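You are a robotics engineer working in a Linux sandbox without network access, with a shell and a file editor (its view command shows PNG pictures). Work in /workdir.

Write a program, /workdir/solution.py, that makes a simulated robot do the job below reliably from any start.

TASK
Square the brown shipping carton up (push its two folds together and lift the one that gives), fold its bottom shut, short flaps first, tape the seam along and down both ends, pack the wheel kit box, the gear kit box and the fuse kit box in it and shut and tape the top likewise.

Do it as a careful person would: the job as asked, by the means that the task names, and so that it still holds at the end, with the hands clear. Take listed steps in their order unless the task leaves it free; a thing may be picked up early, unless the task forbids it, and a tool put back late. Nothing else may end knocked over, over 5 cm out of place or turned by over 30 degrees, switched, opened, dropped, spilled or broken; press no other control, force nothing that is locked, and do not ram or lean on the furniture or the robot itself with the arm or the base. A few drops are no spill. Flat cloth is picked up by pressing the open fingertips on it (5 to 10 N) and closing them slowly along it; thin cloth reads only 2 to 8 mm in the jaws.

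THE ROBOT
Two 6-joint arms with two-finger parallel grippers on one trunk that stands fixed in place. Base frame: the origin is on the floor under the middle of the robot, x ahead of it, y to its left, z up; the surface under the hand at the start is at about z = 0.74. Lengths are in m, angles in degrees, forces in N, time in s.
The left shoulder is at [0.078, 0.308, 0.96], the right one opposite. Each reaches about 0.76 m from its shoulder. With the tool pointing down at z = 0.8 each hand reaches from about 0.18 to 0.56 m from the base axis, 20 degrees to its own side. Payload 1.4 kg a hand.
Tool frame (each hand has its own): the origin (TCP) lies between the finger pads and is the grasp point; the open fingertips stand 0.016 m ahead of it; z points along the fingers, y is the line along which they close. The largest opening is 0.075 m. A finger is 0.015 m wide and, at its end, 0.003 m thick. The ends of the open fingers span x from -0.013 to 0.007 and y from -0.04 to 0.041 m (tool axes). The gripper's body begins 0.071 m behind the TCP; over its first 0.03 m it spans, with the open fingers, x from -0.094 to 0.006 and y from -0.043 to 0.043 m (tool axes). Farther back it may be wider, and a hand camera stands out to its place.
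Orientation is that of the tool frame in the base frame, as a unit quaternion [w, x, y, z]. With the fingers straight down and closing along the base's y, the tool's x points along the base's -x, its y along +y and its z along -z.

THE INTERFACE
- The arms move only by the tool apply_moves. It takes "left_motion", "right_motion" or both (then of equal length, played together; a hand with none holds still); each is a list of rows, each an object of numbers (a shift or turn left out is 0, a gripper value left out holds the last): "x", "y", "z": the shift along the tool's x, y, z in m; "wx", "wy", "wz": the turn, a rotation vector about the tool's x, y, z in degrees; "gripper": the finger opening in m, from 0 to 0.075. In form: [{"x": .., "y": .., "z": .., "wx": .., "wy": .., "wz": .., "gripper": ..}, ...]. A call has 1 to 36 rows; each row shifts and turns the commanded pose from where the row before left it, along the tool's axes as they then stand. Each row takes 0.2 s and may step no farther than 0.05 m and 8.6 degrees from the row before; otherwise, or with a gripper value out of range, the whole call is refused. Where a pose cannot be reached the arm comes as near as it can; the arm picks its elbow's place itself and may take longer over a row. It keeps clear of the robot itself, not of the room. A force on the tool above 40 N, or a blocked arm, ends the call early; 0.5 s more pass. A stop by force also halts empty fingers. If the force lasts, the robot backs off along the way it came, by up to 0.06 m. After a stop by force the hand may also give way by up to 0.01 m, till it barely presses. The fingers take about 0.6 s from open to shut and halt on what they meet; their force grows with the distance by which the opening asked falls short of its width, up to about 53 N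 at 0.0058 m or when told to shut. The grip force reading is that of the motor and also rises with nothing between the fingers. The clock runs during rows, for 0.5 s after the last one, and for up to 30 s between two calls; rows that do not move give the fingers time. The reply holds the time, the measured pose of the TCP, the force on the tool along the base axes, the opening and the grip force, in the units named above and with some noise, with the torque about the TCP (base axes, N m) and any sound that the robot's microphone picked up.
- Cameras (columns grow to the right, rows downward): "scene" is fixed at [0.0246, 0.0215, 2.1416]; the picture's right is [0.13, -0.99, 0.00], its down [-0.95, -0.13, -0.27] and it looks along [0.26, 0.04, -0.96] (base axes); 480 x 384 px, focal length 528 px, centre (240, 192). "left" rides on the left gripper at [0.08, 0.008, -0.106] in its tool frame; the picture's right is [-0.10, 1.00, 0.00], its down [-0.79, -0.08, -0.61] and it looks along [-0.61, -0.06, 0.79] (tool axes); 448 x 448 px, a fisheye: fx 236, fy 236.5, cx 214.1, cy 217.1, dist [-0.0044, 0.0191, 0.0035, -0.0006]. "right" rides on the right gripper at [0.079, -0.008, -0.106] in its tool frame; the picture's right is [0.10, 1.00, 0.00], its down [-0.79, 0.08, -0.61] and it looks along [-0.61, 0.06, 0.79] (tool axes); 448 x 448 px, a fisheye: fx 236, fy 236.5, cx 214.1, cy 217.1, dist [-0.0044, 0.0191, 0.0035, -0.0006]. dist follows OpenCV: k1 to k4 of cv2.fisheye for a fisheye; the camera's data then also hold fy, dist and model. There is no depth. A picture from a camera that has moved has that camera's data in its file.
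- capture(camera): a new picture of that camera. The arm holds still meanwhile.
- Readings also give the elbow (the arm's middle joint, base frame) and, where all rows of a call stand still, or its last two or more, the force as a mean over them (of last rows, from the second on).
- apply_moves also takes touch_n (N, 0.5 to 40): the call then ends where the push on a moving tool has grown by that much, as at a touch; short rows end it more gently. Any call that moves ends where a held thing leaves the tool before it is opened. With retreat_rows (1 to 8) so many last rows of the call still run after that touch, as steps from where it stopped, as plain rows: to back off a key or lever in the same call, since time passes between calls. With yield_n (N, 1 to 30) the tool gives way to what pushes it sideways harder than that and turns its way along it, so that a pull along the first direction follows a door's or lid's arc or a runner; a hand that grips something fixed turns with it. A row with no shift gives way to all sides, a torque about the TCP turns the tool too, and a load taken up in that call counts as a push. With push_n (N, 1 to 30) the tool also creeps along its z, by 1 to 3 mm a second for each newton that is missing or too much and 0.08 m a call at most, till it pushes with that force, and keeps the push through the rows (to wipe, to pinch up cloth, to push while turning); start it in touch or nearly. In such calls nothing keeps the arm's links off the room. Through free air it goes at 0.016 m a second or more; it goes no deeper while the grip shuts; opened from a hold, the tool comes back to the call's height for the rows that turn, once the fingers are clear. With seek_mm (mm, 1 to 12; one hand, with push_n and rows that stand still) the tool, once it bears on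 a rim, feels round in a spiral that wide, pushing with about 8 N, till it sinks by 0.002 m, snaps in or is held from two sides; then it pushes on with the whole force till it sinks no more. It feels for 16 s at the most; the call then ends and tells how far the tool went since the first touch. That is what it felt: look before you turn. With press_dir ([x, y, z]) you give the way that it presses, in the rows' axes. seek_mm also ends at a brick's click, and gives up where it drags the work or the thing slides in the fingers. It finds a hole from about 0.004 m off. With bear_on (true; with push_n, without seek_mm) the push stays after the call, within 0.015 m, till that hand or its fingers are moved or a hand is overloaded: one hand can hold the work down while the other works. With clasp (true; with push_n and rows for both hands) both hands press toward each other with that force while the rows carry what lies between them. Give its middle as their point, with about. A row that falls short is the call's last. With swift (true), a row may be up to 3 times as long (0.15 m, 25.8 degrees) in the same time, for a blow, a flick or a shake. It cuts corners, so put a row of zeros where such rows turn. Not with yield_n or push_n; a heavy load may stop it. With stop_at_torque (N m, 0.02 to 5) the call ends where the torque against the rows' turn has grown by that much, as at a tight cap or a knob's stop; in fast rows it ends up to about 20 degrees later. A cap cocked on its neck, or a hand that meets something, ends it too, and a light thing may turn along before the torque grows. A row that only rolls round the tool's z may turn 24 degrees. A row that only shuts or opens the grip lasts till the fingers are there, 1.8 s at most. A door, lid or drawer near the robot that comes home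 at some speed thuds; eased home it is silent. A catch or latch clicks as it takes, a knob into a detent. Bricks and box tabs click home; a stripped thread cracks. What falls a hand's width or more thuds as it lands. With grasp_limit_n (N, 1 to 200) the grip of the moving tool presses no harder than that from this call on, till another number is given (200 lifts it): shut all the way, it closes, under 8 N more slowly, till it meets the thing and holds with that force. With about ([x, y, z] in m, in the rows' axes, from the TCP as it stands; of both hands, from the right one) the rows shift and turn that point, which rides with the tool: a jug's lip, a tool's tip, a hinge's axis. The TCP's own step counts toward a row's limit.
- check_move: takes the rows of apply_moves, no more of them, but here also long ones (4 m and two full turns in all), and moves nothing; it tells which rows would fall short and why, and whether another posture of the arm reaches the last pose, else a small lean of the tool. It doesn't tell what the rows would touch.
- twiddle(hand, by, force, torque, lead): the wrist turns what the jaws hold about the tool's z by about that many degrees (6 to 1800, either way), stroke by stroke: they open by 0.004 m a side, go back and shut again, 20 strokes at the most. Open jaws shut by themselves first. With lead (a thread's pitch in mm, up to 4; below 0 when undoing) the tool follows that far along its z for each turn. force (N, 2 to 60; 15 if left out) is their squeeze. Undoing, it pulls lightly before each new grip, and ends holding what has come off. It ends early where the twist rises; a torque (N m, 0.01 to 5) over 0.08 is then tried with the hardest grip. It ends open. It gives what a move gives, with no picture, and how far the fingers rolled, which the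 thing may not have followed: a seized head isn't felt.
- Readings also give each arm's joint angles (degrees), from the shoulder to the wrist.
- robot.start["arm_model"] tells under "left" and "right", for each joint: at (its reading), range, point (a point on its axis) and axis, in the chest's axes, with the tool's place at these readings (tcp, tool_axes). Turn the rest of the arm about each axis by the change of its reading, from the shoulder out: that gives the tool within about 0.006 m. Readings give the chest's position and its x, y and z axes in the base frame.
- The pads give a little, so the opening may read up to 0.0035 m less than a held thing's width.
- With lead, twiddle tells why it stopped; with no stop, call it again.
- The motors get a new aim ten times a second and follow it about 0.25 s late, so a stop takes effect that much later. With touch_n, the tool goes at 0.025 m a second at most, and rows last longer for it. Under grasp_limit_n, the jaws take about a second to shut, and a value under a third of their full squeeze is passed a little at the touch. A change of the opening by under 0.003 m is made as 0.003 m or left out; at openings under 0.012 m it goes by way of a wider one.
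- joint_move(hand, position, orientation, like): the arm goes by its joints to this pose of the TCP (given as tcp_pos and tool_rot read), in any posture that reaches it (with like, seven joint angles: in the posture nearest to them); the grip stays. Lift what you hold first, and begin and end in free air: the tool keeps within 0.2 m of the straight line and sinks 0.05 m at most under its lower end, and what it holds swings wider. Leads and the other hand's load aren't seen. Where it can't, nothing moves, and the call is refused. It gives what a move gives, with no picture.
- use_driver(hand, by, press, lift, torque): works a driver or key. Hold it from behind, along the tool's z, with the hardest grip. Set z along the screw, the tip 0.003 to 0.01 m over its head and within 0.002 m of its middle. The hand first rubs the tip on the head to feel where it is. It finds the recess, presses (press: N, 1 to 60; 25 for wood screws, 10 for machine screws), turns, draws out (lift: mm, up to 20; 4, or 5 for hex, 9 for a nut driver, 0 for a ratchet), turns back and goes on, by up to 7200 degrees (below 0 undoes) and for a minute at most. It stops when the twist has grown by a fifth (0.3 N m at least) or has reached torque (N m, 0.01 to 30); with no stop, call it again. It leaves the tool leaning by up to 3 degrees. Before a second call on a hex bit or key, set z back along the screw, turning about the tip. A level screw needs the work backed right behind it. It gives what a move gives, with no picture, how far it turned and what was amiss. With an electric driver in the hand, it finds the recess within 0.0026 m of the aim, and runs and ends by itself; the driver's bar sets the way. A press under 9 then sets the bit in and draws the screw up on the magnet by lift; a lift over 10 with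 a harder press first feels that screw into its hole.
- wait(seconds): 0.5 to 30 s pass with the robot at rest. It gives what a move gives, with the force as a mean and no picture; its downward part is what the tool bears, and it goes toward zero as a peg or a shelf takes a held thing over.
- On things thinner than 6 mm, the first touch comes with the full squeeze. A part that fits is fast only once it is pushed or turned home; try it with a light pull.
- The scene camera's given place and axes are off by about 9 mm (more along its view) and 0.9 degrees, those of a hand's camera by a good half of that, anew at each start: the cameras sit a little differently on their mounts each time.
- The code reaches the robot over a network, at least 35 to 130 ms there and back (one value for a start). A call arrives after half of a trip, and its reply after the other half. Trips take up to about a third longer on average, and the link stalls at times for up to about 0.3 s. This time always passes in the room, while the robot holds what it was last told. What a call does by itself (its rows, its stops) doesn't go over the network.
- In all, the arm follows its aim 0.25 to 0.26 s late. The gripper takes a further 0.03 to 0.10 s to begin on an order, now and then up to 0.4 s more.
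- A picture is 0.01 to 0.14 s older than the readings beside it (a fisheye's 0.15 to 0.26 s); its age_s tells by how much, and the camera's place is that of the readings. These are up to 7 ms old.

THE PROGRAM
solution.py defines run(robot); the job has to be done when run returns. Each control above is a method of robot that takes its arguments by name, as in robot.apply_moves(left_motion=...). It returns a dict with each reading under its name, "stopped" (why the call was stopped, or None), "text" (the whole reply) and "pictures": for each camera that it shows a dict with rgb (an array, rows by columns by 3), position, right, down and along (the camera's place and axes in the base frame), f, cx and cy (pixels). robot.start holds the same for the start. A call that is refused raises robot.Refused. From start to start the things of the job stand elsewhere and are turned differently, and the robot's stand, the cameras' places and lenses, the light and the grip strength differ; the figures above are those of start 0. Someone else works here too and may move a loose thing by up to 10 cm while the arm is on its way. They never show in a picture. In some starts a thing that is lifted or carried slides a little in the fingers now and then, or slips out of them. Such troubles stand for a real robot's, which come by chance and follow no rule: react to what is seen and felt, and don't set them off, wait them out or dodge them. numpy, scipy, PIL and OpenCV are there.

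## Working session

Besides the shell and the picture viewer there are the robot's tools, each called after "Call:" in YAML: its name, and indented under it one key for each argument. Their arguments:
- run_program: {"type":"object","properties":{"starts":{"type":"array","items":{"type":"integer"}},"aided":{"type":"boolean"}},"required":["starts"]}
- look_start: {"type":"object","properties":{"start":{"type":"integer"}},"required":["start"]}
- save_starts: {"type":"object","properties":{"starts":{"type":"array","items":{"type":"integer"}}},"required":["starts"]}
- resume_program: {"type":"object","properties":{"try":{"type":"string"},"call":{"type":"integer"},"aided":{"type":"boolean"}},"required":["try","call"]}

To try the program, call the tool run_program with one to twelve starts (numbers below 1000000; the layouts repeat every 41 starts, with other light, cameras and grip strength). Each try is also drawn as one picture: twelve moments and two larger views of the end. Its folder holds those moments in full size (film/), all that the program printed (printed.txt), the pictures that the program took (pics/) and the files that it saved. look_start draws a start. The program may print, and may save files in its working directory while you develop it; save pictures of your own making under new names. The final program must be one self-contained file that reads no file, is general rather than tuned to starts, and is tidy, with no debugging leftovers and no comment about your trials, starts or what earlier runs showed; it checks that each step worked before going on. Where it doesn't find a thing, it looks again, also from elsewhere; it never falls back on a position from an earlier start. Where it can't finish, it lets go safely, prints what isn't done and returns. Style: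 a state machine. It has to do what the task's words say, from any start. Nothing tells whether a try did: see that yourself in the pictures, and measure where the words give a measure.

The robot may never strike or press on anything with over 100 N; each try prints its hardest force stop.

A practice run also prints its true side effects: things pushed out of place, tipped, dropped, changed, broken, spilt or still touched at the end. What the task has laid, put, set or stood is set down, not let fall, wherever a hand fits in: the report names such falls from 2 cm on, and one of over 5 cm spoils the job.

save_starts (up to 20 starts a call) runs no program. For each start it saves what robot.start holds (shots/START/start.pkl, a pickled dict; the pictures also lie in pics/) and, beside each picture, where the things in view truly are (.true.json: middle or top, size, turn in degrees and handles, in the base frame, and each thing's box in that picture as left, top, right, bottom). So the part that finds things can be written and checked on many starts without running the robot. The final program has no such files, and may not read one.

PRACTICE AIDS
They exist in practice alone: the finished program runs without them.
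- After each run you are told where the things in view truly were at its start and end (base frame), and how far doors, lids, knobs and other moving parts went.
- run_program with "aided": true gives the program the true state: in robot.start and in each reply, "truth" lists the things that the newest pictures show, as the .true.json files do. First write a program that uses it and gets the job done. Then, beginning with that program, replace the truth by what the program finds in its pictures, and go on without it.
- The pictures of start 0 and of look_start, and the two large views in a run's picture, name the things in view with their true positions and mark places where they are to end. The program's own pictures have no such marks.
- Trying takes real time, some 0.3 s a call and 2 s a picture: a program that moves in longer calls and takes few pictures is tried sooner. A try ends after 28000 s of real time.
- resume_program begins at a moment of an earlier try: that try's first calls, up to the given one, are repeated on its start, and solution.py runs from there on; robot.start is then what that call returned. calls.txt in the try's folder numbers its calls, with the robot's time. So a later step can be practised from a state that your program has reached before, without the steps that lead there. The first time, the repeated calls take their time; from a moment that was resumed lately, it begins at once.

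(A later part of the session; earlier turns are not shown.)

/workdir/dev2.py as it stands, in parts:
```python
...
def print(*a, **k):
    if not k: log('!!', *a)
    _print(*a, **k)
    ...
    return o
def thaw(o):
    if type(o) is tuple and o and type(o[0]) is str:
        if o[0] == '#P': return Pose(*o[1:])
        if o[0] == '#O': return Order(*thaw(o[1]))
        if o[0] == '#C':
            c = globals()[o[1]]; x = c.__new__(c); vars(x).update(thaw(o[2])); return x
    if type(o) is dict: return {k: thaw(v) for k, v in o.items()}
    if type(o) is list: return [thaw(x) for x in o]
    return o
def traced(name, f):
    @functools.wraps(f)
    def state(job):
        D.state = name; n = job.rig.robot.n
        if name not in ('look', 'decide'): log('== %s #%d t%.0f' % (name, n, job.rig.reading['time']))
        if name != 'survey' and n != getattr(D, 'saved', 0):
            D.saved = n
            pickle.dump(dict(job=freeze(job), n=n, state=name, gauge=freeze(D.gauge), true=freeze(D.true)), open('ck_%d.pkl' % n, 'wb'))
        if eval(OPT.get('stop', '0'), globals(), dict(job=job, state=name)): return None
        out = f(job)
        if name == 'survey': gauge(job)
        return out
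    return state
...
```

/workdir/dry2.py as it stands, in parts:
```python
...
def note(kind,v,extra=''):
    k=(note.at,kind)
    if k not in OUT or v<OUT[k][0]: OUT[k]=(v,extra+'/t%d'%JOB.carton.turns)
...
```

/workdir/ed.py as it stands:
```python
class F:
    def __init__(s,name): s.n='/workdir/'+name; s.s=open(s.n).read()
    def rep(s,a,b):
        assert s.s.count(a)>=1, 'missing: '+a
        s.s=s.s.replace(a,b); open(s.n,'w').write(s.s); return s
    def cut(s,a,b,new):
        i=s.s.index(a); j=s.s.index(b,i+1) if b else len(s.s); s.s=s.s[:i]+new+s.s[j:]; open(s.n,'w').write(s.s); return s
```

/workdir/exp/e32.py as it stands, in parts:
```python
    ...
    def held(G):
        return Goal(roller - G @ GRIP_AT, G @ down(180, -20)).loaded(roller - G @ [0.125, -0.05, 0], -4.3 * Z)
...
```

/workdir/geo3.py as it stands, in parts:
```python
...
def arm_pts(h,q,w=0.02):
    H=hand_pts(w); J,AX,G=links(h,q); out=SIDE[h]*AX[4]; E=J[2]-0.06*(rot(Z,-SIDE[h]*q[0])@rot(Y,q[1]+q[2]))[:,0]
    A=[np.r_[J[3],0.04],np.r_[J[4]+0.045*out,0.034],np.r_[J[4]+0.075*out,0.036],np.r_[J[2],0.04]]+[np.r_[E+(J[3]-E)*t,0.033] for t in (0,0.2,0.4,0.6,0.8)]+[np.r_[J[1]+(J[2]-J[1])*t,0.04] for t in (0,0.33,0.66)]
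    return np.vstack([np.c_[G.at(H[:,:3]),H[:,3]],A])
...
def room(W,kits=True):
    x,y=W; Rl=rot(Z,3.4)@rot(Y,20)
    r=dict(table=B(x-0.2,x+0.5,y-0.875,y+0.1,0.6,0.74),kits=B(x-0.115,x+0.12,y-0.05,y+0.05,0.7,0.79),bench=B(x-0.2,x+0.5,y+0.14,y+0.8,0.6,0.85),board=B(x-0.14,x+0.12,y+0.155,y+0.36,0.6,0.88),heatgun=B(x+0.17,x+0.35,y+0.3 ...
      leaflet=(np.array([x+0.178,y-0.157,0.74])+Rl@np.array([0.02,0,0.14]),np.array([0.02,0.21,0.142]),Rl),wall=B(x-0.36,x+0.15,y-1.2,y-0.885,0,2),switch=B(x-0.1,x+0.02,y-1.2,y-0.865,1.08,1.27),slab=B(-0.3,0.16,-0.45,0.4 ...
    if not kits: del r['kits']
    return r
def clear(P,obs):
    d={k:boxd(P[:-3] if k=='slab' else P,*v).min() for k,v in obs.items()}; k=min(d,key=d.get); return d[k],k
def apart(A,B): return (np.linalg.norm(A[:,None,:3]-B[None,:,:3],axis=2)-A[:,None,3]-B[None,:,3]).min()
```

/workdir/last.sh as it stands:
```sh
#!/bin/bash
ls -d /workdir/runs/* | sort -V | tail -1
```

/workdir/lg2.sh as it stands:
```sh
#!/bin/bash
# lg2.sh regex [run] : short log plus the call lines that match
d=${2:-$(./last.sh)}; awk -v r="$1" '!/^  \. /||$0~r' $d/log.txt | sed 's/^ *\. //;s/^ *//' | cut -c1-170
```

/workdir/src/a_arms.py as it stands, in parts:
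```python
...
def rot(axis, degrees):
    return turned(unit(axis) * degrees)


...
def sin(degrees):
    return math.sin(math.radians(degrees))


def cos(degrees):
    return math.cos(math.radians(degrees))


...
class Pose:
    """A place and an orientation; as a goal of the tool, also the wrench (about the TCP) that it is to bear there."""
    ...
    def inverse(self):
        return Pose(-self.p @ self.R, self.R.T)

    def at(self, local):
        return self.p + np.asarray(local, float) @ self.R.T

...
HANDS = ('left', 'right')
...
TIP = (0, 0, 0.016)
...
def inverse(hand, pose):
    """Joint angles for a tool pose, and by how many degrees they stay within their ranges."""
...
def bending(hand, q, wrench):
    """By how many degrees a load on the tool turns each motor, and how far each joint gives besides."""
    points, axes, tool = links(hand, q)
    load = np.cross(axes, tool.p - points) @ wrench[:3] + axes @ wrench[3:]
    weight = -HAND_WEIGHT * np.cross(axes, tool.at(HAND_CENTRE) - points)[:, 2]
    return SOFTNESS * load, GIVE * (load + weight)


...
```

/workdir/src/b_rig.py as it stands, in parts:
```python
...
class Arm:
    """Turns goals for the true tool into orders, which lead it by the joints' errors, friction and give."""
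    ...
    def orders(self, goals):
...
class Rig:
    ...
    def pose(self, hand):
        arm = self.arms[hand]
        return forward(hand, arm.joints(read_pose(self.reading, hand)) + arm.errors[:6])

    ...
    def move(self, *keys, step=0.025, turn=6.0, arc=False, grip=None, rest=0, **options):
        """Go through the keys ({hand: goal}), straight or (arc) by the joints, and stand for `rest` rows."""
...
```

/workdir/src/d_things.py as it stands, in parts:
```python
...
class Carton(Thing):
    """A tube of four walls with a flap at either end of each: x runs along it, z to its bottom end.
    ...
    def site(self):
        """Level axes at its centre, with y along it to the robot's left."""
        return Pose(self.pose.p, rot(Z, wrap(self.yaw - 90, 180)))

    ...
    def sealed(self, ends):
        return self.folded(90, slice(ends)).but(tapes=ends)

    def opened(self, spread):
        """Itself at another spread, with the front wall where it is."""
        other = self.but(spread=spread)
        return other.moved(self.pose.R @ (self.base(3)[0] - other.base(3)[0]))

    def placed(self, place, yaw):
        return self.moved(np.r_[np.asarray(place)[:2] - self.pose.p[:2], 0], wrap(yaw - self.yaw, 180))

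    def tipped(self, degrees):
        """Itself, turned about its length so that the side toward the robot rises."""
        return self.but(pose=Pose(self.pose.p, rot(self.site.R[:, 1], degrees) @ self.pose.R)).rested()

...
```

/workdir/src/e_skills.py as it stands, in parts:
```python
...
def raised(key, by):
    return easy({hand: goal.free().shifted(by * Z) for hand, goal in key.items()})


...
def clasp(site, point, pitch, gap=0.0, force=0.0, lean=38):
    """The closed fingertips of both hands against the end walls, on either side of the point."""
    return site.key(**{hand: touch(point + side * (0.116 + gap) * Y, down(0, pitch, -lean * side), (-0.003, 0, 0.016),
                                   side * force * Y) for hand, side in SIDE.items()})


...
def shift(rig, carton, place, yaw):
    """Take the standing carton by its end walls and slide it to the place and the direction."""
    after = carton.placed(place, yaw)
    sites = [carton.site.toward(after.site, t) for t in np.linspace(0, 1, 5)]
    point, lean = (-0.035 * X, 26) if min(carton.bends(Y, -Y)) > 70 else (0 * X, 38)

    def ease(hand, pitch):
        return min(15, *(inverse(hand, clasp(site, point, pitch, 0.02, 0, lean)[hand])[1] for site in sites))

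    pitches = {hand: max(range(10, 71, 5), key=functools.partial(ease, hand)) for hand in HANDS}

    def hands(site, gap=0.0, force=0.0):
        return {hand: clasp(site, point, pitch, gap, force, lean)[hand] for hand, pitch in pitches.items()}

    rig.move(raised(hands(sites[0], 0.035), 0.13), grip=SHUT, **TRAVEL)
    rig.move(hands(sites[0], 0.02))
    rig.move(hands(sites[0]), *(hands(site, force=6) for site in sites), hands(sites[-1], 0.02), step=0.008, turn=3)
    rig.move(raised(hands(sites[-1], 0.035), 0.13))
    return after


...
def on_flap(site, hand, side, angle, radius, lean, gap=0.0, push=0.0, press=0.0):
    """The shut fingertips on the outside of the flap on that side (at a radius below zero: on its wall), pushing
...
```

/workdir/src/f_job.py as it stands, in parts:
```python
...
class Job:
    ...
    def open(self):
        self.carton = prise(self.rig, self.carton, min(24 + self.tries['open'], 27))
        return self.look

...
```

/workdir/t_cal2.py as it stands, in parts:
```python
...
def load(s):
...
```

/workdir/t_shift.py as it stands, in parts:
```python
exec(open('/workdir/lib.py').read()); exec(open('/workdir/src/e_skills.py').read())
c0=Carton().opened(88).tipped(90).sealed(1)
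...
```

```bash
cd /workdir && export OMP_NUM_THREADS=1 && python3 - <<'E'
exec(open('ed.py').read())
f=F('src/e_skills.py')
f.cut('''    def ease(hand, pitch):''','''    rig.move(raised(hands(sites[0], 0.035), 0.13), grip''','''    def finger(hand, site, pitch, steeper, gap=0.0, force=0.0):
        return clasp(site, point + 0.002 * steeper * Z, pitch, gap, force, lean - steeper)[hand]

    def ease(hand, way):
        return min(12, *(inverse(hand, finger(hand, site, *way, 0.02))[1] for site in sites))

    choices = [(pitch, steeper) for steeper in (0, 8, 15) for pitch in range(10, 71, 5)]
    ways = {hand: max(choices, key=functools.partial(ease, hand)) for hand in HANDS}

    def hands(site, gap=0.0, force=0.0):
        return {hand: finger(hand, site, *way, gap, force) for hand, way in ways.items()}

''')
E
./lg2.sh 'crease|withdraw|regain|views_of' runs/068_start64 | sed -n '/== fold_short #5[0-9][0-9]/,$p' | tail -75 | cut -c1-150
```

```text
#617 crease:15 r p[0.342 -0.162 0.896] e[0 -1 0] er[0 0 0] F[-9 -7 2] ff[-3 -2 4] g0
#617 crease:15 l p[0.482 -0.061 0.824] e[4 0 -3] er[0 0 0] F[9 0 -1] ff[2 1 0] g0
#618 crease:15 r p[0.348 -0.155 0.895] e[-5 -3 1] er[0 1 0] F[-11 -7 3] ff[-3 -2 5] g0
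#618 crease:15 l p[0.483 -0.062 0.825] e[5 -1 -2] er[0 -1 0] F[12 0 -1] ff[3 2 0] g0
#619 crease:15 r p[0.355 -0.148 0.891] e[-5 -1 -2] er[0 1 0] F[-11 -7 2] ff[-5 -4 6] g0
#619 crease:15 l p[0.484 -0.062 0.825] e[6 -1 -2] er[0 -1 1] F[13 0 0] ff[4 3 0] g0
#620 crease:15 r p[0.369 -0.138 0.883] e[-1 2 -7] er[0 1 0] F[-11 -8 0] ff[-7 -5 7] g0
#620 crease:15 l p[0.485 -0.062 0.825] e[7 -1 -2] er[0 -1 1] F[11 2 0] ff[5 4 0] g0
#621 crease:15 r p[0.378 -0.131 0.871] e[-2 1 -9] er[0 1 0] F[-3 -3 6] ff[-6 -4 8] g0
#621 crease:15 l p[0.481 -0.064 0.825] e[3 -3 -2] er[0 0 0] F[7 0 0] ff[4 3 0] g0
#622 crease:15 r p[0.387 -0.125 0.858] e[-2 0 -7] er[-1 1 0] F[4 2 4] ff[-3 -2 8] g0
#622 crease:15 l p[0.479 -0.063 0.826] e[1 -2 -2] er[0 0 0] F[2 0 -3] ff[1 1 0] g0
#623 crease:15 r p[0.391 -0.122 0.847] e[-5 -1 -2] er[0 1 0] F[3 2 6] ff[-1 -1 7] g0
#623 crease:15 l p[0.479 -0.062 0.826] e[1 -1 -2] er[0 0 0] F[-1 1 -2] ff[1 1 0] g0
#624 crease:15 r p[0.392 -0.121 0.842] e[-6 -2 1] er[0 1 0] F[2 1 9] ff[0 0 7] g0
#624 crease:15 l p[0.479 -0.062 0.826] e[1 -1 -2] er[0 0 0] F[-2 2 -3] ff[1 1 0] g0
#626 crease:21 r p[0.366 -0.142 0.944] e[1 1 2] er[0 0 0] F[4 4 2] ff[0 0 0] g0
#626 crease:21 l p[0.505 -0.045 0.924] e[3 -1 -3] er[0 -1 0] F[-6 1 -3] ff[0 0 0] g0
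#627 views_of:1 l p[0.384 -0.025 1.045] e[-1 -2 0] er[0 0 0] F[-1 0 -4] ff[0 0 0] g75
#627 views_of:1 r p[0.343 -0.222 1.050] e[-1 0 -2] er[0 0 0] F[-4 0 -5] ff[0 0 0] g75
r car [0.437 -0.144 0.788] y126 t3 sp89 [90 90 90 90][88 52 88 0] e[1 -2] 0 s-0 f[-2 3 2 -3] fit0.49
== fold_long #629 t1507
#630 crease:8 l p[0.491 -0.041 0.932] e[-7 4 -14] er[2 2 -1] F[8 -6 1] ff[0 0 0] g0
#630 crease:8 r p[0.313 -0.180 0.921] e[-5 -2 -2] er[-1 1 0] F[5 1 2] ff[0 0 0] g0
#631 crease:9 l p[0.497 -0.046 0.901] e[-1 0 2] er[0 0 0] F[1 0 3] ff[0 0 0] g0
#631 crease:9 r p[0.328 -0.168 0.817] e[-7 -2 -5] er[0 2 0] F[1 -1 3] ff[0 0 0] g0
#632 crease:15 l p[0.477 -0.067 0.899] e[-1 -6 2] er[0 0 -1] F[6 0 10] ff[3 2 4] g0
#632 crease:15 r p[0.344 -0.159 0.822] e[2 1 -1] er[0 0 0] F[-7 -5 -1] ff[-2 -1 0] g0
#633 crease:15 l p[0.465 -0.075 0.896] e[4 -3 0] er[0 -1 0] F[4 1 6] ff[2 2 5] g0
#633 crease:15 r p[0.344 -0.159 0.822] e[2 1 -1] er[0 0 0] F[-5 -4 0] ff[-2 -1 0] g0
#634 crease:15 l p[0.450 -0.083 0.885] e[0 -3 -7] er[0 0 0] F[6 1 5] ff[4 3 5] g0
#634 crease:15 r p[0.344 -0.160 0.821] e[1 0 -1] er[0 0 0] F[-6 -5 -1] ff[-3 -2 0] g0
>> #635 right hand out of reach, approached as far as the arm can: row 1 (row 1: the arm would meet the other arm; short by 0.004 m and 1.0 degrees)
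#635 crease:15 l p[0.440 -0.087 0.878] e[3 3 -5] er[2 -1 -1] F[6 1 6] ff[3 3 5] g0
#635 crease:15 r p[0.346 -0.157 0.823] e[3 3 1] er[0 -1 0] F[-5 -4 -3] ff[-2 -1 0] g0
!! fold_long: an arm fell short
== recover #635 t1520
#636 withdraw:6 l p[0.389 -0.082 0.918] e[-29 -6 -51] er[4 10 -3] F[1 0 -3] ff[0 0 0] g0
!! recover: it found no way there; nothing moved
== recover #637 t1522
#638 withdraw:6 l p[0.368 -0.070 0.977] e[-3 0 9] er[-1 1 0] F[0 -1 -4] ff[0 0 0] g0
#640 withdraw:6 r p[0.337 -0.164 0.987] e[12 8 20] er[4 -6 1] F[-1 2 -4] ff[0 0 0] g0
!! recover: it found no way there; nothing moved
== recover #641 t1528
#642 withdraw:6 l p[0.352 -0.059 1.024] e[2 -4 -2] er[0 -1 1] F[-1 2 -4] ff[0 0 0] g0
#645 views_of:1 l p[0.384 -0.021 1.046] e[-1 1 1] er[0 0 0] F[-8 6 -7] ff[0 0 0] g75
#645 views_of:1 r p[0.342 -0.222 1.050] e[-1 -1 -2] er[0 0 0] F[-5 1 -5] ff[0 0 0] g75
r car [0.427 -0.118 0.788] y142 t3 sp89 [90 90 90 90][88 51 88 20] e[3 -2] 0 s1 f[-3 2 1 -1] fit0.49
== fold_long #647 t1533
#652 views_of:1 l p[0.385 -0.022 1.046] e[-1 1 1] er[0 0 0] F[-8 5 -5] ff[0 0 0] g75
#652 views_of:1 r p[0.346 -0.221 1.054] e[0 0 2] er[0 0 0] F[4 0 4] ff[0 0 0] g75
r car [0.437 -0.141 0.788] y128 t3 sp89 [90 90 90 90][88 51 88 20] e[0 -1] 0 s1 f[-4 4 1 -2] fit0.38
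== fold_long #654 t1554
#655 crease:8 l p[0.489 -0.038 0.935] e[-5 3 -10] er[1 2 0] F[7 -6 2] ff[0 0 0] g0
#655 crease:8 r p[0.316 -0.180 0.923] e[-3 -2 0] er[-1 1 0] F[4 0 2] ff[0 0 0] g0
#656 crease:9 l p[0.492 -0.040 0.901] e[-2 1 2] er[0 0 0] F[1 0 3] ff[0 0 0] g0
#656 crease:9 r p[0.328 -0.169 0.818] e[-6 -3 -4] er[-1 2 0] F[0 -1 3] ff[0 0 0] g0
#657 crease:15 l p[0.457 -0.064 0.880] e[-17 -8 -17] er[0 3 -3] F[3 0 5] ff[3 2 4] g0
#657 crease:15 r p[0.345 -0.158 0.824] e[3 1 1] er[0 -1 0] F[-5 -5 -1] ff[-2 -1 0] g0
#658 crease:15 l p[0.448 -0.066 0.879] e[-8 4 -17] er[1 2 -1] F[3 0 4] ff[1 1 4] g0
#658 crease:15 r p[0.344 -0.158 0.824] e[2 1 1] er[0 0 0] F[0 -2 0] ff[-1 -1 0] g0
>> #659 left hand out of reach, approached as far as the arm can: row 3 (row 3: the arm would meet the other arm; short by 0.005 m and 1.0 degrees)
#659 crease:15 l p[0.434 -0.072 0.871] e[-6 10 -18] er[2 3 0] F[6 2 6] ff[3 3 4] g0
#659 crease:15 r p[0.344 -0.158 0.823] e[1 1 1] er[0 0 -1] F[-6 -4 -1] ff[-2 -1 0] g0
!! fold_long: an arm fell short
== recover #659 t1567
#660 withdraw:6 l p[0.388 -0.080 0.939] e[-24 -17 -29] er[-1 6 -3] F[-1 0 -4] ff[0 0 0] g0
#662 withdraw:6 r p[0.341 -0.164 0.988] e[13 8 20] er[4 -6 1] F[0 2 -4] ff[0 0 0] g0
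#664 views_of:1 l p[0.383 -0.019 1.046] e[-1 1 1] er[0 0 0] F[-8 6 -6] ff[0 0 0] g75
#664 views_of:1 r p[0.343 -0.218 1.050] e[-1 1 -2] er[0 1 0] F[-6 0 -6] ff[0 0 0] g75
r car [0.434 -0.120 0.788] y138 t3 sp89 [90 90 90 90][88 51 88 21] e[3 -3] -0 s1 f[-2 3 2 -2] fit0.46
== give_up #666 t1576
== recover #666 t1576
!! Not done: shutting and taping its top
== end #668 t1582
```

```bash
cd /workdir && export OMP_NUM_THREADS=1 && cat dry2.py | cut -c1-220; sed -n 1,60p geo3.py | cut -c1-200; sed -n '630,637p' runs/068_start64/calls.txt | cut -c1-300
```

```text
"""kinematic dry run of the job over layouts: reach and clearance per skill"""
import sys, pickle, glob, inspect, starts
for _f in sorted(glob.glob('src/?_*.py')): exec(compile(open(_f).read(),_f,'exec'))
exec(open('geo3.py').read().replace('0.043,z,0.004','0.040,z,0.003'))
SK=('drag','slide','prise','square','tumble','shift','crease','overfold','hold_shut','move_gun','take_gun','tape','hand_over','stow','look','find','survey','pack','inspect')
class Stub:
    def __init__(s,n): s.start=pickle.load(open('shots/%d/start.pkl'%n,'rb'))
def where():
    f=sys._getframe(2)
    while f:
        if f.f_code.co_name in SK:
            name='%s:%d'%(f.f_code.co_name,f.f_lineno)
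            if f.f_code.co_name=='look': return name+'<'+where.last
            where.last=f.f_code.co_name; return name
        f=f.f_back
def gun_pts(P):
    L=[(x,-0.017,0,0.016) for x in (-0.14,-0.11,-0.08,-0.05)]+[(0.036+0.04*cos(a),0.009+0.04*sin(a),z,0.015) for a in range(0,360,45) for z in (-0.012,0.012)]+[(0.14,-0.0505,z,0.012) for z in (-0.015,0.015)]+[(0.12,-0.02
    L=np.array(L); return np.c_[P.at(L[:,:3]),L[:,3]]
def panel_d(P,panels):
    out=[]
    for q in panels:
        a,b=q[1]-q[0],q[3]-q[0]; R=np.column_stack([unit(a),unit(b),unit(np.cross(a,b))])
        out.append(boxd(P,q.mean(0),np.array([np.linalg.norm(a)/2,np.linalg.norm(b)/2,0.0015]),R).min())
    return min(out)
def note(kind,v,extra=''):
    k=(note.at,kind)
    if k not in OUT or v<OUT[k][0]: OUT[k]=(v,extra+'/t%d'%JOB.carton.turns)
def orders(self,goals):
    out=[self.order]; note.at=where()
    for g in goals:
        q,m=inverse(self.hand,g); lim=np.minimum(q-JOINT_RANGE[:,0],JOINT_RANGE[:,1]-q)
        note('reach '+self.hand[0],m,'J%d'%(lim.argmin()+1) if lim.min()<=m+1e-9 else 'len'); out.append(Order(g,q,np.zeros(6),g))
    return out
def send(self,orders,options):
    note.at=where(); S=self.secs=getattr(self,'secs',0)+0.6+0.2*len(next(iter(orders.values())))
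    free=sys._getframe(1).f_locals['arc'] or note.at.startswith(('stow','hand_over'))
    C=JOB.carton.pose.at(JOB.carton.panels())+0.004*Z
    for row in zip(*orders.values()):
        for h,o in zip(orders,row): self.arms[h].order=o
        P={h:arm_pts(h,inverse(h,a.order.goal)[0],a.opening if a.opening else HELD.get(h,0))+[0,0,0.004,0] for h,a in self.arms.items()}
        G=None
        if HELD.get('gun') is not None: G=gun_pts(self.goal('right')@HELD['gun'].inverse())+[0,0,0.004,0]
        for h in orders:
            obs=dict(OBS); 
            if JOB.packed==3 or note.at.startswith(('hand_over','pack')): obs.pop('kits')
            d,k=clear(np.delete(P[h],[0,11],0),obs); note('room '+h[0],1000*d,k)
            if free: note('free '+h[0],1000*panel_d(P[h],C))
            if note.at.startswith('overfold'): note('carton long '+h[0],1000*panel_d(P[h],C[[1,3,5,7,9,11]]))
            if note.at.startswith('crease'):
                L=sys._getframe(2).f_locals; e,w=JOB.carton.upper(L['side']); skip=[w,4+4*e+w] if h==L['hand'] else [(w+2)%4]
                note('carton flaps %s%s'%(h[0],L['side'][:2].astype(int)),*min((1000*panel_d(P[h],C[k:k+1]),'p%d'%k) for k in range(12) if k not in skip))
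            if G is None: note('gun '+h[0],1000*apart(P[h],gun_pts(JOB.gun.pose)+[0,0,0.004,0])) if 'gun' not in note.at and not note.at.startswith('tape') else 0
        if G is not None:
            obs=dict(OBS); obs.pop('table')
            if JOB.packed==3: obs.pop('kits')
            d,k=clear(np.vstack([G,G[:3]]),obs); note('gunroom',1000*d,k); note('gunleft',1000*apart(G,P['left']))
            if free: note('guncarton',1000*panel_d(G,C))
        if note.at.startswith(('shift','tumble','look')): note('cartonroom',*(lambda d,k:(1000*d,k))(*clear(np.c_[C.reshape(-1,3),np.zeros(48)],{k:v for k,v in OBS.items() if k!='table' and (k!='kits' or JOB.packed<3)}))
        note('arms',1000*apart(P['left'],P['right']))
def grip(self,hand,opening,limit=200):
    self.arms[hand].opening=opening; f=sys._getframe(1)
    if f.f_code.co_name=='take' and not opening:
        HELD[hand]=f.f_locals['thing'].width
        if isinstance(f.f_locals['thing'],Gun): HELD['gun']=f.f_locals['grasp']
    elif opening: HELD.pop('gun',None); HELD.pop(hand,None)
    return HELD.get(hand,opening)
Arm.orders=orders; Rig.send=send; Rig.grip=grip; Rig.wait=lambda s,t:setattr(s,'secs',s.secs+t); Rig.view=lambda s,h:None
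Thing.refined=Carton.refined=Thing.checked=lambda s,*a,**k:s.but(fit=1)
Rig.pose=lambda s,h:s.goal(h); Rig.width=lambda s,h:HELD.get(h,0); Carton.tape_contrast=lambda s,v:np.ones(4); _tape=tape
class Heard(collections.Counter):
    def __getitem__(s,k): return k=='rip' or sys._getframe(1).f_code.co_name=='inspect'
def tape(rig,c): rig.heard=Heard(); _tape(rig,c)
def survey(self):
    for pair in zip(*SURVEY.values()): self.rig.move({hand: forward(hand, np.array(q, float)) for hand, q in zip(HANDS, pair)}, **TRAVEL)
    self.mat=np.r_[W,0]; return self.look
Job.survey=survey
LIM={'free':22,'cartonroom':10,'reach':2,'room':8,'carton':4,'gun':8,'gunroom':10,'gunleft':30,'guncarton':10,'arms':15}
def one(n):
    global OUT,JOB,OBS,HELD,W
    T=starts.things(n); W=T['wheel kit box']['centre'][:2]; OBS=room(W); OUT={}; HELD={}; JOB=Job(Stub(n))
    c=T['brown shipping carton back wall']; u=rot(Z,-90)@c['axis']; rnd=np.random.default_rng(n)
    JOB.carton=JOB.carton.moved((np.array(c['centre'])+0.075*u)*[1,1,0],azimuth(u)-90)
    g=T.get('red tape gun',dict(centre=[W[0]+rnd.uniform(0,0.08),W[1]-rnd.uniform(0.69,0.74),0],yaw=rnd.uniform(-5,25))); JOB.gun=JOB.gun.moved(np.array(g['centre'])*[1,1,0],g['yaw'])
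    JOB.kits=[k.moved(np.array(T[k.name]['centre'])*[1,1,0],-90) for k in JOB.kits]
    state=JOB.survey; k=0
    try:
        while state and k<300: state=state(); k+=1
        if k==300: OUT[('loop','reach')]=(-99,'')
    except (Trouble,StopIteration) as e: OUT[(repr(e),'reach')]=(-99,'')
    return n,W,JOB.rig.secs,{k:v for k,v in OUT.items() if v[0]<LIM[k[1].split()[0]]}
if __name__=='__main__':
    N=list(range(40)) if sys.argv[1]=='all' else [int(a) for a in sys.argv[1].split(',')]
    ALL=collections.defaultdict(list); secs=[]
    for n,W,t,bad in multiprocessing.Pool(2).imap(one,N):
        secs.append(t)
        for k,v in bad.items(): ALL[k].append((v[0],n,v[1]))
    print('secs',min(secs),max(secs))
    for k,L in ALL.items():
        if len(sys.argv)>2 and not re.match(sys.argv[2],k[0]): continue
        L.sort(); print('%-24s %-9s n=%d '%(*k,len(L)),' '.join('s%d:%.0f%s'%(n,v,e) for v,n,e in L[:4]))
"""clearance model on src/"""
def hand_pts(w):
    P=[]
    for s in (-1,1):
        P+=[(-0.003,s*(w/2+0.0015),0.012,0.003),(0.003,s*(w/2+0.012),-0.03,0.004),(-0.04,s*(w/2+0.012),-0.03,0.004),(-0.07,s*(w/2+0.015),-0.055,0.004),(0.003,s*(w/2+0.026),-0.068,0.004)]
        P+=[(x,s*0.043,z,0.004) for x in (-0.09,-0.044,0.002) for z in (-0.075,-0.098)]
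    P+=[(-0.044,0,-0.125,0.032),(-0.044,0,-0.167,0.042),(0.08,0,-0.112,0.02),(0.03,0,-0.112,0.01)]
    return np.array(P)
def arm_pts(h,q,w=0.02):
    H=hand_pts(w); J,AX,G=links(h,q); out=SIDE[h]*AX[4]; E=J[2]-0.06*(rot(Z,-SIDE[h]*q[0])@rot(Y,q[1]+q[2]))[:,0]
    A=[np.r_[J[3],0.04],np.r_[J[4]+0.045*out,0.034],np.r_[J[4]+0.075*out,0.036],np.r_[J[2],0.04]]+[np.r_[E+(J[3]-E)*t,0.033] for t in (0,0.2,0.4,0.6,0.8)]+[np.r_[J[1]+(J[2]-J[1])*t,0.04] for t in (0,0
    return np.vstack([np.c_[G.at(H[:,:3]),H[:,3]],A])
def boxd(P,c,half,R=np.eye(3)):
    d=np.abs((P[:,:3]-c)@R)-half
    return np.linalg.norm(np.maximum(d,0),axis=1)+np.minimum(d.max(1),0)-P[:,3]
def B(x0,x1,y0,y1,z0,z1): return (np.array([x0+x1,y0+y1,z0+z1])/2,np.array([x1-x0,y1-y0,z1-z0])/2,np.eye(3))
def room(W,kits=True):
    x,y=W; Rl=rot(Z,3.4)@rot(Y,20)
    r=dict(table=B(x-0.2,x+0.5,y-0.875,y+0.1,0.6,0.74),kits=B(x-0.115,x+0.12,y-0.05,y+0.05,0.7,0.79),bench=B(x-0.2,x+0.5,y+0.14,y+0.8,0.6,0.85),board=B(x-0.14,x+0.12,y+0.155,y+0.36,0.6,0.88),heatgun=B
      leaflet=(np.array([x+0.178,y-0.157,0.74])+Rl@np.array([0.02,0,0.14]),np.array([0.02,0.21,0.142]),Rl),wall=B(x-0.36,x+0.15,y-1.2,y-0.885,0,2),switch=B(x-0.1,x+0.02,y-1.2,y-0.865,1.08,1.27),slab=B
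    if not kits: del r['kits']
    return r
def clear(P,obs):
    d={k:boxd(P[:-3] if k=='slab' else P,*v).min() for k,v in obs.items()}; k=min(d,key=d.get); return d[k],k
def apart(A,B): return (np.linalg.norm(A[:,None,:3]-B[None,:,:3],axis=2)-A[:,None,3]-B[None,:,3]).min()
630 1514.4 s apply_moves
631 1516.2 s apply_moves
632 1517.5 s apply_moves
633 1518.7 s apply_moves
634 1519.7 s apply_moves
635 1520.5 s apply_moves
636 1522.5 s apply_moves
637 1523.9 s apply_moves
```

```bash
cd /workdir && export OMP_NUM_THREADS=1 && cat > t_self.py <<'E'
import sys,glob,pickle,types
for _f in sorted(glob.glob('src/?_*.py')): exec(compile(open(_f).read(),_f,'exec'))
exec(open('geo3.py').read())
s=open('dev2.py').read(); exec(s[s.index('def thaw'):s.index('def traced')])
f0=lambda v:'['+' '.join('%d'%round(a) for a in v)+']'
for f in sys.argv[1:]:
    ck=pickle.load(open(f,'rb')); job=thaw(ck['job']); rig=job.rig; c=job.carton
    print(f,ck['state'],'%.3f %.3f %.0f'%(*c.pose.p[:2],c.yaw),c.turns,[np.round(a.errors[:6],1) for a in rig.arms.values()])
    for angle in (10,30,45,60,75,90):
        push=1.45*np.interp(angle,[0,30,45],[2,4.5,6.5])*0.7
        radius, lean, gap, press = (np.interp(angle, [20, 40], [0.056, 0.062]), np.interp(angle, [44, 88], [0, 20]), 0.022 * max(sin(36 - angle), 0), np.interp(angle, [25, 40], [3, 0]))
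        key=on_flap(c.site,'left',X,angle,radius,lean,gap,push,press)|on_flap(c.site,'right',-X,0,-0.012,35,0,max(push*cos(angle)-2,1))
        Q={h:inverse(h,rig.arms[h].orders([key[h]])[-1].sent)[0] for h in key}
        A,B_=arm_pts('left',Q['left'],0),arm_pts('right',Q['right'],0)
        d=np.linalg.norm(A[:,None,:3]-B_[None,:,:3],axis=2)-A[:,None,3]-B_[None,:,3]
        o=np.argsort(d.ravel())[:3]
        print('  ',angle,[(int(1000*d.ravel()[k]),*map(int,np.unravel_index(k,d.shape))) for k in o],f0(Q['left']),f0(Q['right']))
E
for s in 64 49 62 80; do n=$(grep '== fold_long' runs/068_start$s/log.txt | awk '{print substr($3,2)}' | awk -v s=$s '(s==64&&$1==629)||(s!=64)' | tail -2 | head -1); python3 t_self.py runs/068_start$s/ck_$n.pkl; done
```

```text
runs/068_start64/ck_629.pkl decide 0.438 -0.145 126 3 [array([-0.6,  0.7,  0.7,  1.6, -1.4,  0.8]), array([-0.2,  0.8, -0.1,  1.6, -1.7, -1.5])]
   10 [(29, 8, 16), (38, 7, 16), (42, 6, 16)] [49 34 92 10 103 -21] [24 -3 150 -10 84 -8]
   30 [(1, 8, 16), (15, 22, 16), (15, 28, 28)] [53 34 93 10 105 -18] [24 -3 150 -11 84 -8]
   45 [(-6, 28, 28), (-5, 22, 16), (-1, 22, 17)] [56 35 94 10 104 -15] [24 -3 150 -12 84 -8]
   60 [(9, 22, 16), (13, 8, 16), (15, 5, 14)] [53 36 94 13 95 -10] [24 -3 150 -11 84 -8]
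   75 [(18, 5, 14), (22, 6, 16), (25, 8, 16)] [49 37 94 13 87 -5] [24 -3 150 -10 84 -8]
   90 [(42, 5, 14), (46, 5, 3), (47, 6, 16)] [45 40 94 11 79 -2] [24 -3 150 -10 84 -8]
runs/068_start49/ck_424.pkl decide 0.440 -0.145 128 3 [array([-2.2,  1. , -0.3,  6.5,  0.6,  0. ]), array([ 1.9,  0.5, -0.3,  0.9, -1. , -3.3])]
   10 [(21, 7, 16), (22, 8, 16), (32, 8, 17)] [51 34 93 5 102 -19] [20 -2 150 -9 82 -8]
   30 [(4, 7, 16), (10, 8, 17), (11, 8, 16)] [55 34 94 5 104 -16] [21 -2 149 -10 82 -8]
   45 [(-12, 5, 22), (0, 6, 22), (0, 22, 17)] [58 35 95 5 103 -13] [21 -2 149 -11 81 -8]
   60 [(8, 3, 14), (10, 6, 17), (10, 7, 18)] [54 36 94 8 94 -8] [20 -2 150 -9 82 -8]
   75 [(14, 6, 16), (18, 6, 17), (18, 8, 16)] [50 37 95 8 86 -3] [20 -2 150 -9 82 -8]
   90 [(33, 6, 16), (34, 5, 14), (38, 8, 16)] [46 40 95 6 79 1] [20 -2 150 -9 82 -8]
runs/068_start62/ck_421.pkl decide 0.438 -0.141 126 3 [array([ 0.8,  0.3, -0.4, -2. ,  0.5,  1.4]), array([-0.8,  0.6, -0.4, -0.4, -0.4, -1.1])]
   10 [(43, 6, 16), (44, 8, 16), (50, 5, 14)] [47 34 95 13 101 -22] [25 -2 150 -8 84 -7]
   30 [(17, 5, 14), (17, 6, 16), (17, 8, 16)] [51 34 96 13 103 -19] [25 -2 150 -10 84 -7]
   45 [(1, 28, 28), (2, 22, 16), (11, 5, 14)] [54 34 97 13 101 -16] [25 -2 149 -10 83 -7]
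   60 [(4, 5, 14), (11, 6, 16), (21, 5, 3)] [51 35 96 16 93 -11] [25 -2 150 -9 84 -7]
   75 [(27, 5, 14), (30, 6, 16), (35, 6, 14)] [47 37 96 16 85 -6] [25 -2 150 -8 84 -7]
   90 [(53, 5, 14), (58, 6, 14), (58, 6, 16)] [43 40 96 14 76 -3] [25 -2 150 -8 84 -7]
runs/068_start80/ck_416.pkl decide 0.440 -0.142 128 3 [array([ 1.1,  0.9,  0.4, -3.7,  0.6,  1.2]), array([-0.3,  1. ,  0.5, -1.4,  1.4, -2.5])]
   10 [(42, 6, 16), (44, 8, 16), (50, 5, 16)] [48 33 93 15 102 -20] [23 -2 149 -7 80 -9]
   30 [(16, 6, 16), (18, 5, 14), (18, 8, 16)] [51 33 94 15 104 -17] [23 -2 149 -8 79 -9]
   45 [(3, 22, 16), (4, 28, 28), (11, 5, 14)] [54 34 95 15 103 -15] [23 -3 148 -9 79 -9]
   60 [(5, 5, 14), (9, 6, 16), (22, 6, 17)] [51 35 95 18 94 -9] [23 -2 149 -7 80 -9]
   75 [(28, 5, 14), (30, 6, 16), (36, 6, 14)] [47 37 95 18 86 -4] [23 -2 149 -7 80 -9]
   90 [(57, 5, 14), (60, 6, 14), (61, 6, 16)] [43 39 95 16 79 -1] [23 -2 149 -7 80 -9]
```

```bash
cd /workdir && export OMP_NUM_THREADS=1 && python3 - <<'E'
exec(open('ed.py').read())
f=F('dry2.py')
f.rep("        note('arms',1000*apart(P['left'],P['right']))","""        note('arms',1000*apart(P['left'],P['right']))
        S={h:(lambda g,q:arm_pts(h,q-sum(bending(h,q,g.wrench)),a.opening))(a.order.goal,inverse(h,a.order.goal)[0]) for h,a in self.arms.items()}
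        note('cmd',1000*apart(S['left'],S['right']))""")
f.rep("'arms':15}","'arms':15,'cmd':40}")
f.rep("Arm.orders=orders;","grasp_seen=lambda rig:rig.held[2]; Arm.orders=orders;")
E
time python3 dry2.py 4,6,19,2,10,13
```

```text
multiprocessing.pool.RemoteTraceback: 
"""
Traceback (most recent call last):
  File "/workdir/dry2.py", line 89, in one
    while state and k<300: state=state(); k+=1
                                 ~~~~~^^
  File "src/f_job.py", line 259, in pack
    self.kits[self.packed] = hand_over(self.rig, kit, self.carton, self.place('stage'))
                             ~~~~~~~~~^^^^^^^^^^^^^^^^^^^^^^^^^^^^^^^^^^^^^^^^^^^^^^^^^
  File "src/e_skills.py", line 405, in hand_over
    kit = take(rig, 'left', kit, grasp)
  File "src/e_skills.py", line 271, in take
    thing = thing.checked([rig.view(hand)])
  File "src/d_things.py", line 188, in checked
    seen = max(fits, key=lambda kit: kit.fit)
  File "src/d_things.py", line 187, in <genexpr>
    fits = (self.moved(rise * Z).snapped(views, 0.008, 4) for rise in np.arange(-0.015, 0.004, 0.003))
            ~~~~~~~~~~~~~~~~~~~~~~~~~~~~^^^^^^^^^^^^^^^^^
  File "src/d_things.py", line 110, in snapped
    [thing] = self.nearby(views, 0.004, round(reach / 0.004), turn, round(swing / turn))
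              ~~~~~~~~~~~^^^^^^^^^^^^^^^^^^^^^^^^^^^^^^^^^^^^^^^^^^^^^^^^^^^^^^^^^^^^^^^
  File "src/d_things.py", line 102, in nearby
    points, directions = self.seen(view)
                         ~~~~~~~~~^^^^^^
  File "src/d_things.py", line 75, in seen
    free = self.unhidden(points, view)
  File "src/d_things.py", line 70, in unhidden
    return ~hidden(points, view.pose.p, np.vstack([self.pose.at(self.panels()), self.screens]))
                           ^^^^^^^^^
AttributeError: 'NoneType' object has no attribute 'pose'
"""

The above exception was the direct cause of the following exception:

Traceback (most recent call last):
  File "/workdir/dry2.py", line 97, in <module>
    for n,W,t,bad in multiprocessing.Pool(2).imap(one,N):
                     ~~~~~~~~~~~~~~~~~~~~~~~~~~~~^^^^^^^
AttributeError: 'NoneType' object has no attribute 'pose'

real	0m6.936s
user	0m13.275s
sys	0m0.069s
```

```bash
cd /workdir && export OMP_NUM_THREADS=1 && sed -i 's/^Thing.refined=Carton.refined=Thing.checked=/Thing.refined=Carton.refined=Thing.checked=Kit.checked=/' dry2.py && time python3 dry2.py 4,6,19,2,10,13; grep -n "" src/e_skills.py | sed -n '/def crease/,/return carton.folded(50/p' | cut -c1-60 | grep move
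```

```text
secs 890.2000000000058 915.0000000000066
square:122               room l    n=3  s6:7kits/t0 s4:7kits/t0 s10:7kits/t0
crease:223               carton flaps l[ 0 -1] n=6  s19:3p8/t3 s6:3p8/t3 s10:3p8/t3 s2:3p8/t3
crease:223               cmd       n=6  s19:-7/t1 s2:-6/t1 s4:-6/t1 s6:-6/t1
overfold:242             cmd       n=6  s6:38/t3 s10:38/t3 s4:38/t3 s13:38/t3
tape:371                 cmd       n=6  s2:20/t1 s4:20/t1 s6:20/t1 s10:20/t1
tape:375                 room r    n=5  s2:3mast/t1 s4:3mast/t1 s6:3mast/t1 s10:3mast/t1
hand_over:407            free l    n=3  s4:17/t3 s6:20/t3 s13:21/t3
stow:415                 room r    n=2  s4:7kits/t3 s2:7kits/t3
stow:415                 free r    n=6  s13:8/t3 s19:8/t3 s10:8/t3 s6:9/t3
stow:416                 free r    n=6  s10:7/t3 s19:8/t3 s13:8/t3 s6:9/t3
stow:417                 free r    n=6  s6:14/t3 s10:14/t3 s4:14/t3 s13:14/t3
stow:418                 free r    n=6  s19:-7/t3 s2:-6/t3 s4:-6/t3 s13:-6/t3
tape:375                 cmd       n=1  s19:34/t1
216:    rig.move(raised(flap(0, 0.056, 0, 0.025), 0.05) | ra
217:    rig.move(flap(0, 0.06, 0, 0.025) | brace(0.01), step
223:        rig.move(flap(angle, radius, lean, gap, push, pr
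229:    rig.move(flap(50, 0.062, 20) | brace(0.01), easy(fla
real	0m36.638s
user	1m11.805s
sys	0m0.103s
```

```bash
cd /workdir && export OMP_NUM_THREADS=1 && cat > t_brace.py <<'E'
import sys,glob,pickle,types
for _f in sorted(glob.glob('src/?_*.py')): exec(compile(open(_f).read(),_f,'exec'))
exec(open('geo3.py').read())
f0=lambda v:'['+' '.join('%d'%round(a) for a in v)+']'
def cmd(h,g): q=inverse(h,g)[0]; return arm_pts(h,q-sum(bending(h,q,g.wrench)),0)
for turns in (1,3):
  c=Carton().opened(90)
  for _ in range(turns): c=c.tipped(90)
  for xy,yaw in (((0.44,-0.145),127),((0.425,-0.14),124),((0.48,-0.145),131)):
    c=c.placed(xy,yaw); print(turns,xy,yaw)
    for side in (X,-X):
      hand,other=HANDS if side.sum()>0 else HANDS[::-1]; row=[]
      for twist,bl,back in ([(0,35,0),(15,35,0),(25,35,0),(0,43,0),(15,43,0),(0,35,0.02),(15,35,0.015)] if side[0]>0 else [(0,35,0)]):
        m=[];r=[]
        for angle in (10,30,45,60,75,90):
            push=1.45*(np.interp(angle,[0,30,45],[2,4.5,6.5])+1)
            radius, lean, gap, press = (np.interp(angle, [20, 40], [0.056, 0.062]), np.interp(angle, [44, 88], [0, 20]), 0.022 * max(sin(36 - angle), 0), np.interp(angle, [25, 40], [3, 0]))
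            key=on_flap(c.site,hand,side,angle,radius,lean,gap,push,press)|on_flap(c.site@Pose(-back*Y,np.eye(3)),other,-side,0,-0.012,bl,0,max(push*cos(angle)-2,1))
            g=key[other]; tip=g.at(TIP); key[other]=Pose(tip-rot(Z,twist)@g.R@TIP,rot(Z,twist)@g.R,g.wrench)
            m.append(apart(cmd('left',key['left']),cmd('right',key['right']))); r.append(inverse(other,key[other])[1])
            slab=clear(arm_pts(other,inverse(other,key[other])[0],0),{k:v for k,v in room((0.375,0.285)).items() if k in('slab','mast')})[0]
        row.append('%d/%d/%d: %d r%d s%d'%(twist,bl,back*1000,1000*min(m),min(r),1000*slab))
      print('   ',side[0],' | '.join(row))
E
python3 t_brace.py
```

```text
1 (0.44, -0.145) 127
    1.0 0/35/0: -9 r35 s59 | 15/35/0: -2 r38 s83 | 25/35/0: 0 r41 s103 | 0/43/0: -3 r26 s48 | 15/43/0: -1 r30 s75 | 0/35/20: 2 r36 s70 | 15/35/15: 4 r39 s92
    -1.0 0/35/0: 17 r40 s187
1 (0.425, -0.14) 124
    1.0 0/35/0: -9 r33 s42 | 15/35/0: -1 r35 s63 | 25/35/0: 1 r37 s82 | 0/43/0: -3 r24 s29 | 15/43/0: -1 r27 s54 | 0/35/20: 2 r33 s52 | 15/35/15: 5 r36 s71
    -1.0 0/35/0: 18 r41 s187
1 (0.48, -0.145) 131
    1.0 0/35/0: -11 r43 s103 | 15/35/0: -4 r47 s130 | 25/35/0: -1 r52 s152 | 0/43/0: -1 r34 s95 | 15/43/0: -1 r40 s124 | 0/35/20: 0 r45 s116 | 15/35/15: 6 r49 s140
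    -1.0 0/35/0: 12 r31 s189
3 (0.44, -0.145) 127
    1.0 0/35/0: -9 r35 s59 | 15/35/0: -2 r38 s83 | 25/35/0: 0 r41 s103 | 0/43/0: -3 r26 s48 | 15/43/0: -1 r30 s75 | 0/35/20: 2 r36 s70 | 15/35/15: 4 r39 s92
    -1.0 0/35/0: 17 r40 s187
3 (0.425, -0.14) 124
    1.0 0/35/0: -9 r33 s42 | 15/35/0: -1 r35 s63 | 25/35/0: 1 r37 s82 | 0/43/0: -3 r24 s29 | 15/43/0: -1 r27 s54 | 0/35/20: 2 r33 s52 | 15/35/15: 5 r36 s71
    -1.0 0/35/0: 18 r41 s187
3 (0.48, -0.145) 131
    1.0 0/35/0: -11 r43 s103 | 15/35/0: -4 r47 s130 | 25/35/0: -1 r52 s152 | 0/43/0: -1 r34 s95 | 15/43/0: -1 r40 s124 | 0/35/20: 0 r45 s116 | 15/35/15: 6 r49 s140
    -1.0 0/35/0: 12 r31 s189
```

```bash
cd /workdir && export OMP_NUM_THREADS=1 && cat > t_brace.py <<'E'
import sys,glob,pickle,types
for _f in sorted(glob.glob('src/?_*.py')): exec(compile(open(_f).read(),_f,'exec'))
exec(open('geo3.py').read())
f0=lambda v:'['+' '.join('%d'%round(a) for a in v)+']'
def cmd(h,g): q=inverse(h,g)[0]; return arm_pts(h,q-sum(bending(h,q,g.wrench)),0)
for turns in (1,3):
  c=Carton().opened(90).tipped(90)
  if turns==3: c=c.sealed(1).tipped(90).tipped(90)
  for xy,yaw in (((0.43,-0.145),126),):
    c=c.placed(xy,yaw); print(turns,xy,yaw,c.pose.p[2])
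    for side in (X,-X):
      hand,other=HANDS if side.sum()>0 else HANDS[::-1]
      for twist,bl,back in ([(0,35,0),(25,35,0),(40,35,0),(25,45,0),(40,45,0),(25,55,0),(25,45,0.015),(35,50,0.015)] if side[0]>0 else [(0,35,0),(0,43,0)]):
        m=[];r=[]
        for angle in (10,30,45,60,75,90):
            push=1.45*(np.interp(angle,[0,30,45],[2,4.5,6.5])+0.5)
            radius, lean, gap, press = (np.interp(angle, [20, 40], [0.056, 0.062]), np.interp(angle, [44, 88], [0, 20]), 0.022 * max(sin(36 - angle), 0), np.interp(angle, [25, 40], [3, 0]))
            key=on_flap(c.site,hand,side,angle,radius,lean,gap,push,press)|on_flap(c.site@Pose(-back*Y,np.eye(3)),other,-side,0,-0.012,bl,0,max(push*cos(angle)-2,1))
            g=key[other]; tip=g.at(TIP); key[other]=Pose(tip-rot(Z,twist)@g.R@TIP,rot(Z,twist)@g.R,g.wrench)
            A,B_=cmd('left',key['left']),cmd('right',key['right'])
            d=np.linalg.norm(A[:,None,:3]-B_[None,:,:3],axis=2)-A[:,None,3]-B_[None,:,3]
            m.append((int(1000*d.min()),*map(int,np.unravel_index(d.argmin(),d.shape)))); r.append(inverse(other,key[other])[1])
            slab=clear(arm_pts(other,inverse(other,key[other])[0],0),{k:v for k,v in room((0.375,0.285)).items() if k in('slab','mast','table')})
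        print('   ',side[0],'%d/%d/%d: r%d s%d%s'%(twist,bl,back*1000,min(r),1000*slab[0],slab[1]),m)
E
python3 t_brace.py
```

```text
1 (0.43, -0.145) 126 0.8634999999999999
    1.0 0/35/0: r33 s49slab [(26, 8, 16), (3, 22, 16), (-5, 28, 28), (9, 6, 14), (20, 6, 14), (57, 6, 14)]
    1.0 25/35/0: r39 s91slab [(27, 5, 5), (10, 5, 14), (1, 22, 16), (4, 5, 14), (26, 5, 3), (58, 5, 3)]
    1.0 40/35/0: r45 s124slab [(17, 5, 5), (11, 3, 3), (2, 5, 18), (0, 5, 14), (22, 5, 3), (55, 5, 3)]
    1.0 25/45/0: r30 s83slab [(44, 5, 5), (11, 5, 14), (8, 6, 16), (7, 5, 14), (41, 5, 3), (69, 5, 2)]
    1.0 40/45/0: r39 s119slab [(36, 5, 5), (16, 5, 14), (1, 6, 16), (9, 5, 14), (37, 5, 3), (67, 5, 2)]
    1.0 25/55/0: r22 s83slab [(62, 5, 3), (28, 5, 14), (3, 5, 14), (23, 5, 14), (55, 5, 2), (80, 5, 2)]
    1.0 25/45/15: r32 s92slab [(52, 5, 3), (15, 5, 14), (5, 6, 16), (16, 5, 14), (46, 5, 14), (76, 5, 2)]
    1.0 35/50/15: r35 s115slab [(60, 5, 3), (28, 5, 14), (15, 6, 16), (26, 5, 14), (56, 5, 14), (80, 5, 2)]
    -1.0 0/35/0: r42 s162table [(85, 7, 16), (47, 7, 14), (20, 7, 14), (33, 8, 16), (46, 9, 16), (59, 9, 16)]
    -1.0 0/43/0: r33 s161table [(106, 9, 16), (73, 7, 14), (43, 7, 14), (57, 9, 16), (63, 9, 16), (77, 9, 16)]
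3 (0.43, -0.145) 126 0.7885
    1.0 0/35/0: r22 s39slab [(25, 8, 16), (3, 22, 16), (-2, 28, 28), (13, 6, 18), (20, 5, 14), (55, 6, 14)]
    1.0 25/35/0: r28 s84table [(30, 5, 3), (8, 5, 14), (0, 5, 18), (6, 5, 14), (26, 5, 14), (58, 5, 3)]
    1.0 40/35/0: r35 s84table [(22, 5, 5), (9, 5, 14), (0, 5, 18), (1, 5, 14), (26, 5, 3), (54, 5, 3)]
    1.0 25/45/0: r20 s83slab [(44, 5, 3), (9, 5, 14), (6, 6, 16), (9, 5, 14), (42, 5, 14), (71, 5, 2)]
    1.0 40/45/0: r30 s83table [(39, 5, 5), (15, 5, 14), (3, 6, 16), (13, 5, 14), (42, 5, 3), (69, 5, 2)]
    1.0 25/55/0: r-66 s-31table [(122, 0, 0), (85, 0, 0), (57, 0, 11), (64, 2, 11), (76, 2, 11), (94, 2, 11)]
    1.0 25/45/15: r22 s83table [(52, 5, 14), (16, 6, 16), (11, 6, 16), (22, 5, 14), (48, 5, 14), (78, 5, 13)]
    1.0 35/50/15: r26 s71table [(61, 5, 3), (31, 5, 14), (21, 6, 16), (33, 5, 14), (59, 5, 14), (83, 5, 2)]
    -1.0 0/35/0: r44 s87table [(87, 8, 16), (51, 7, 14), (26, 5, 3), (38, 8, 16), (52, 9, 16), (65, 9, 16)]
    -1.0 0/43/0: r33 s86table [(110, 9, 16), (76, 7, 14), (48, 7, 14), (63, 7, 16), (69, 9, 16), (84, 9, 16)]
```

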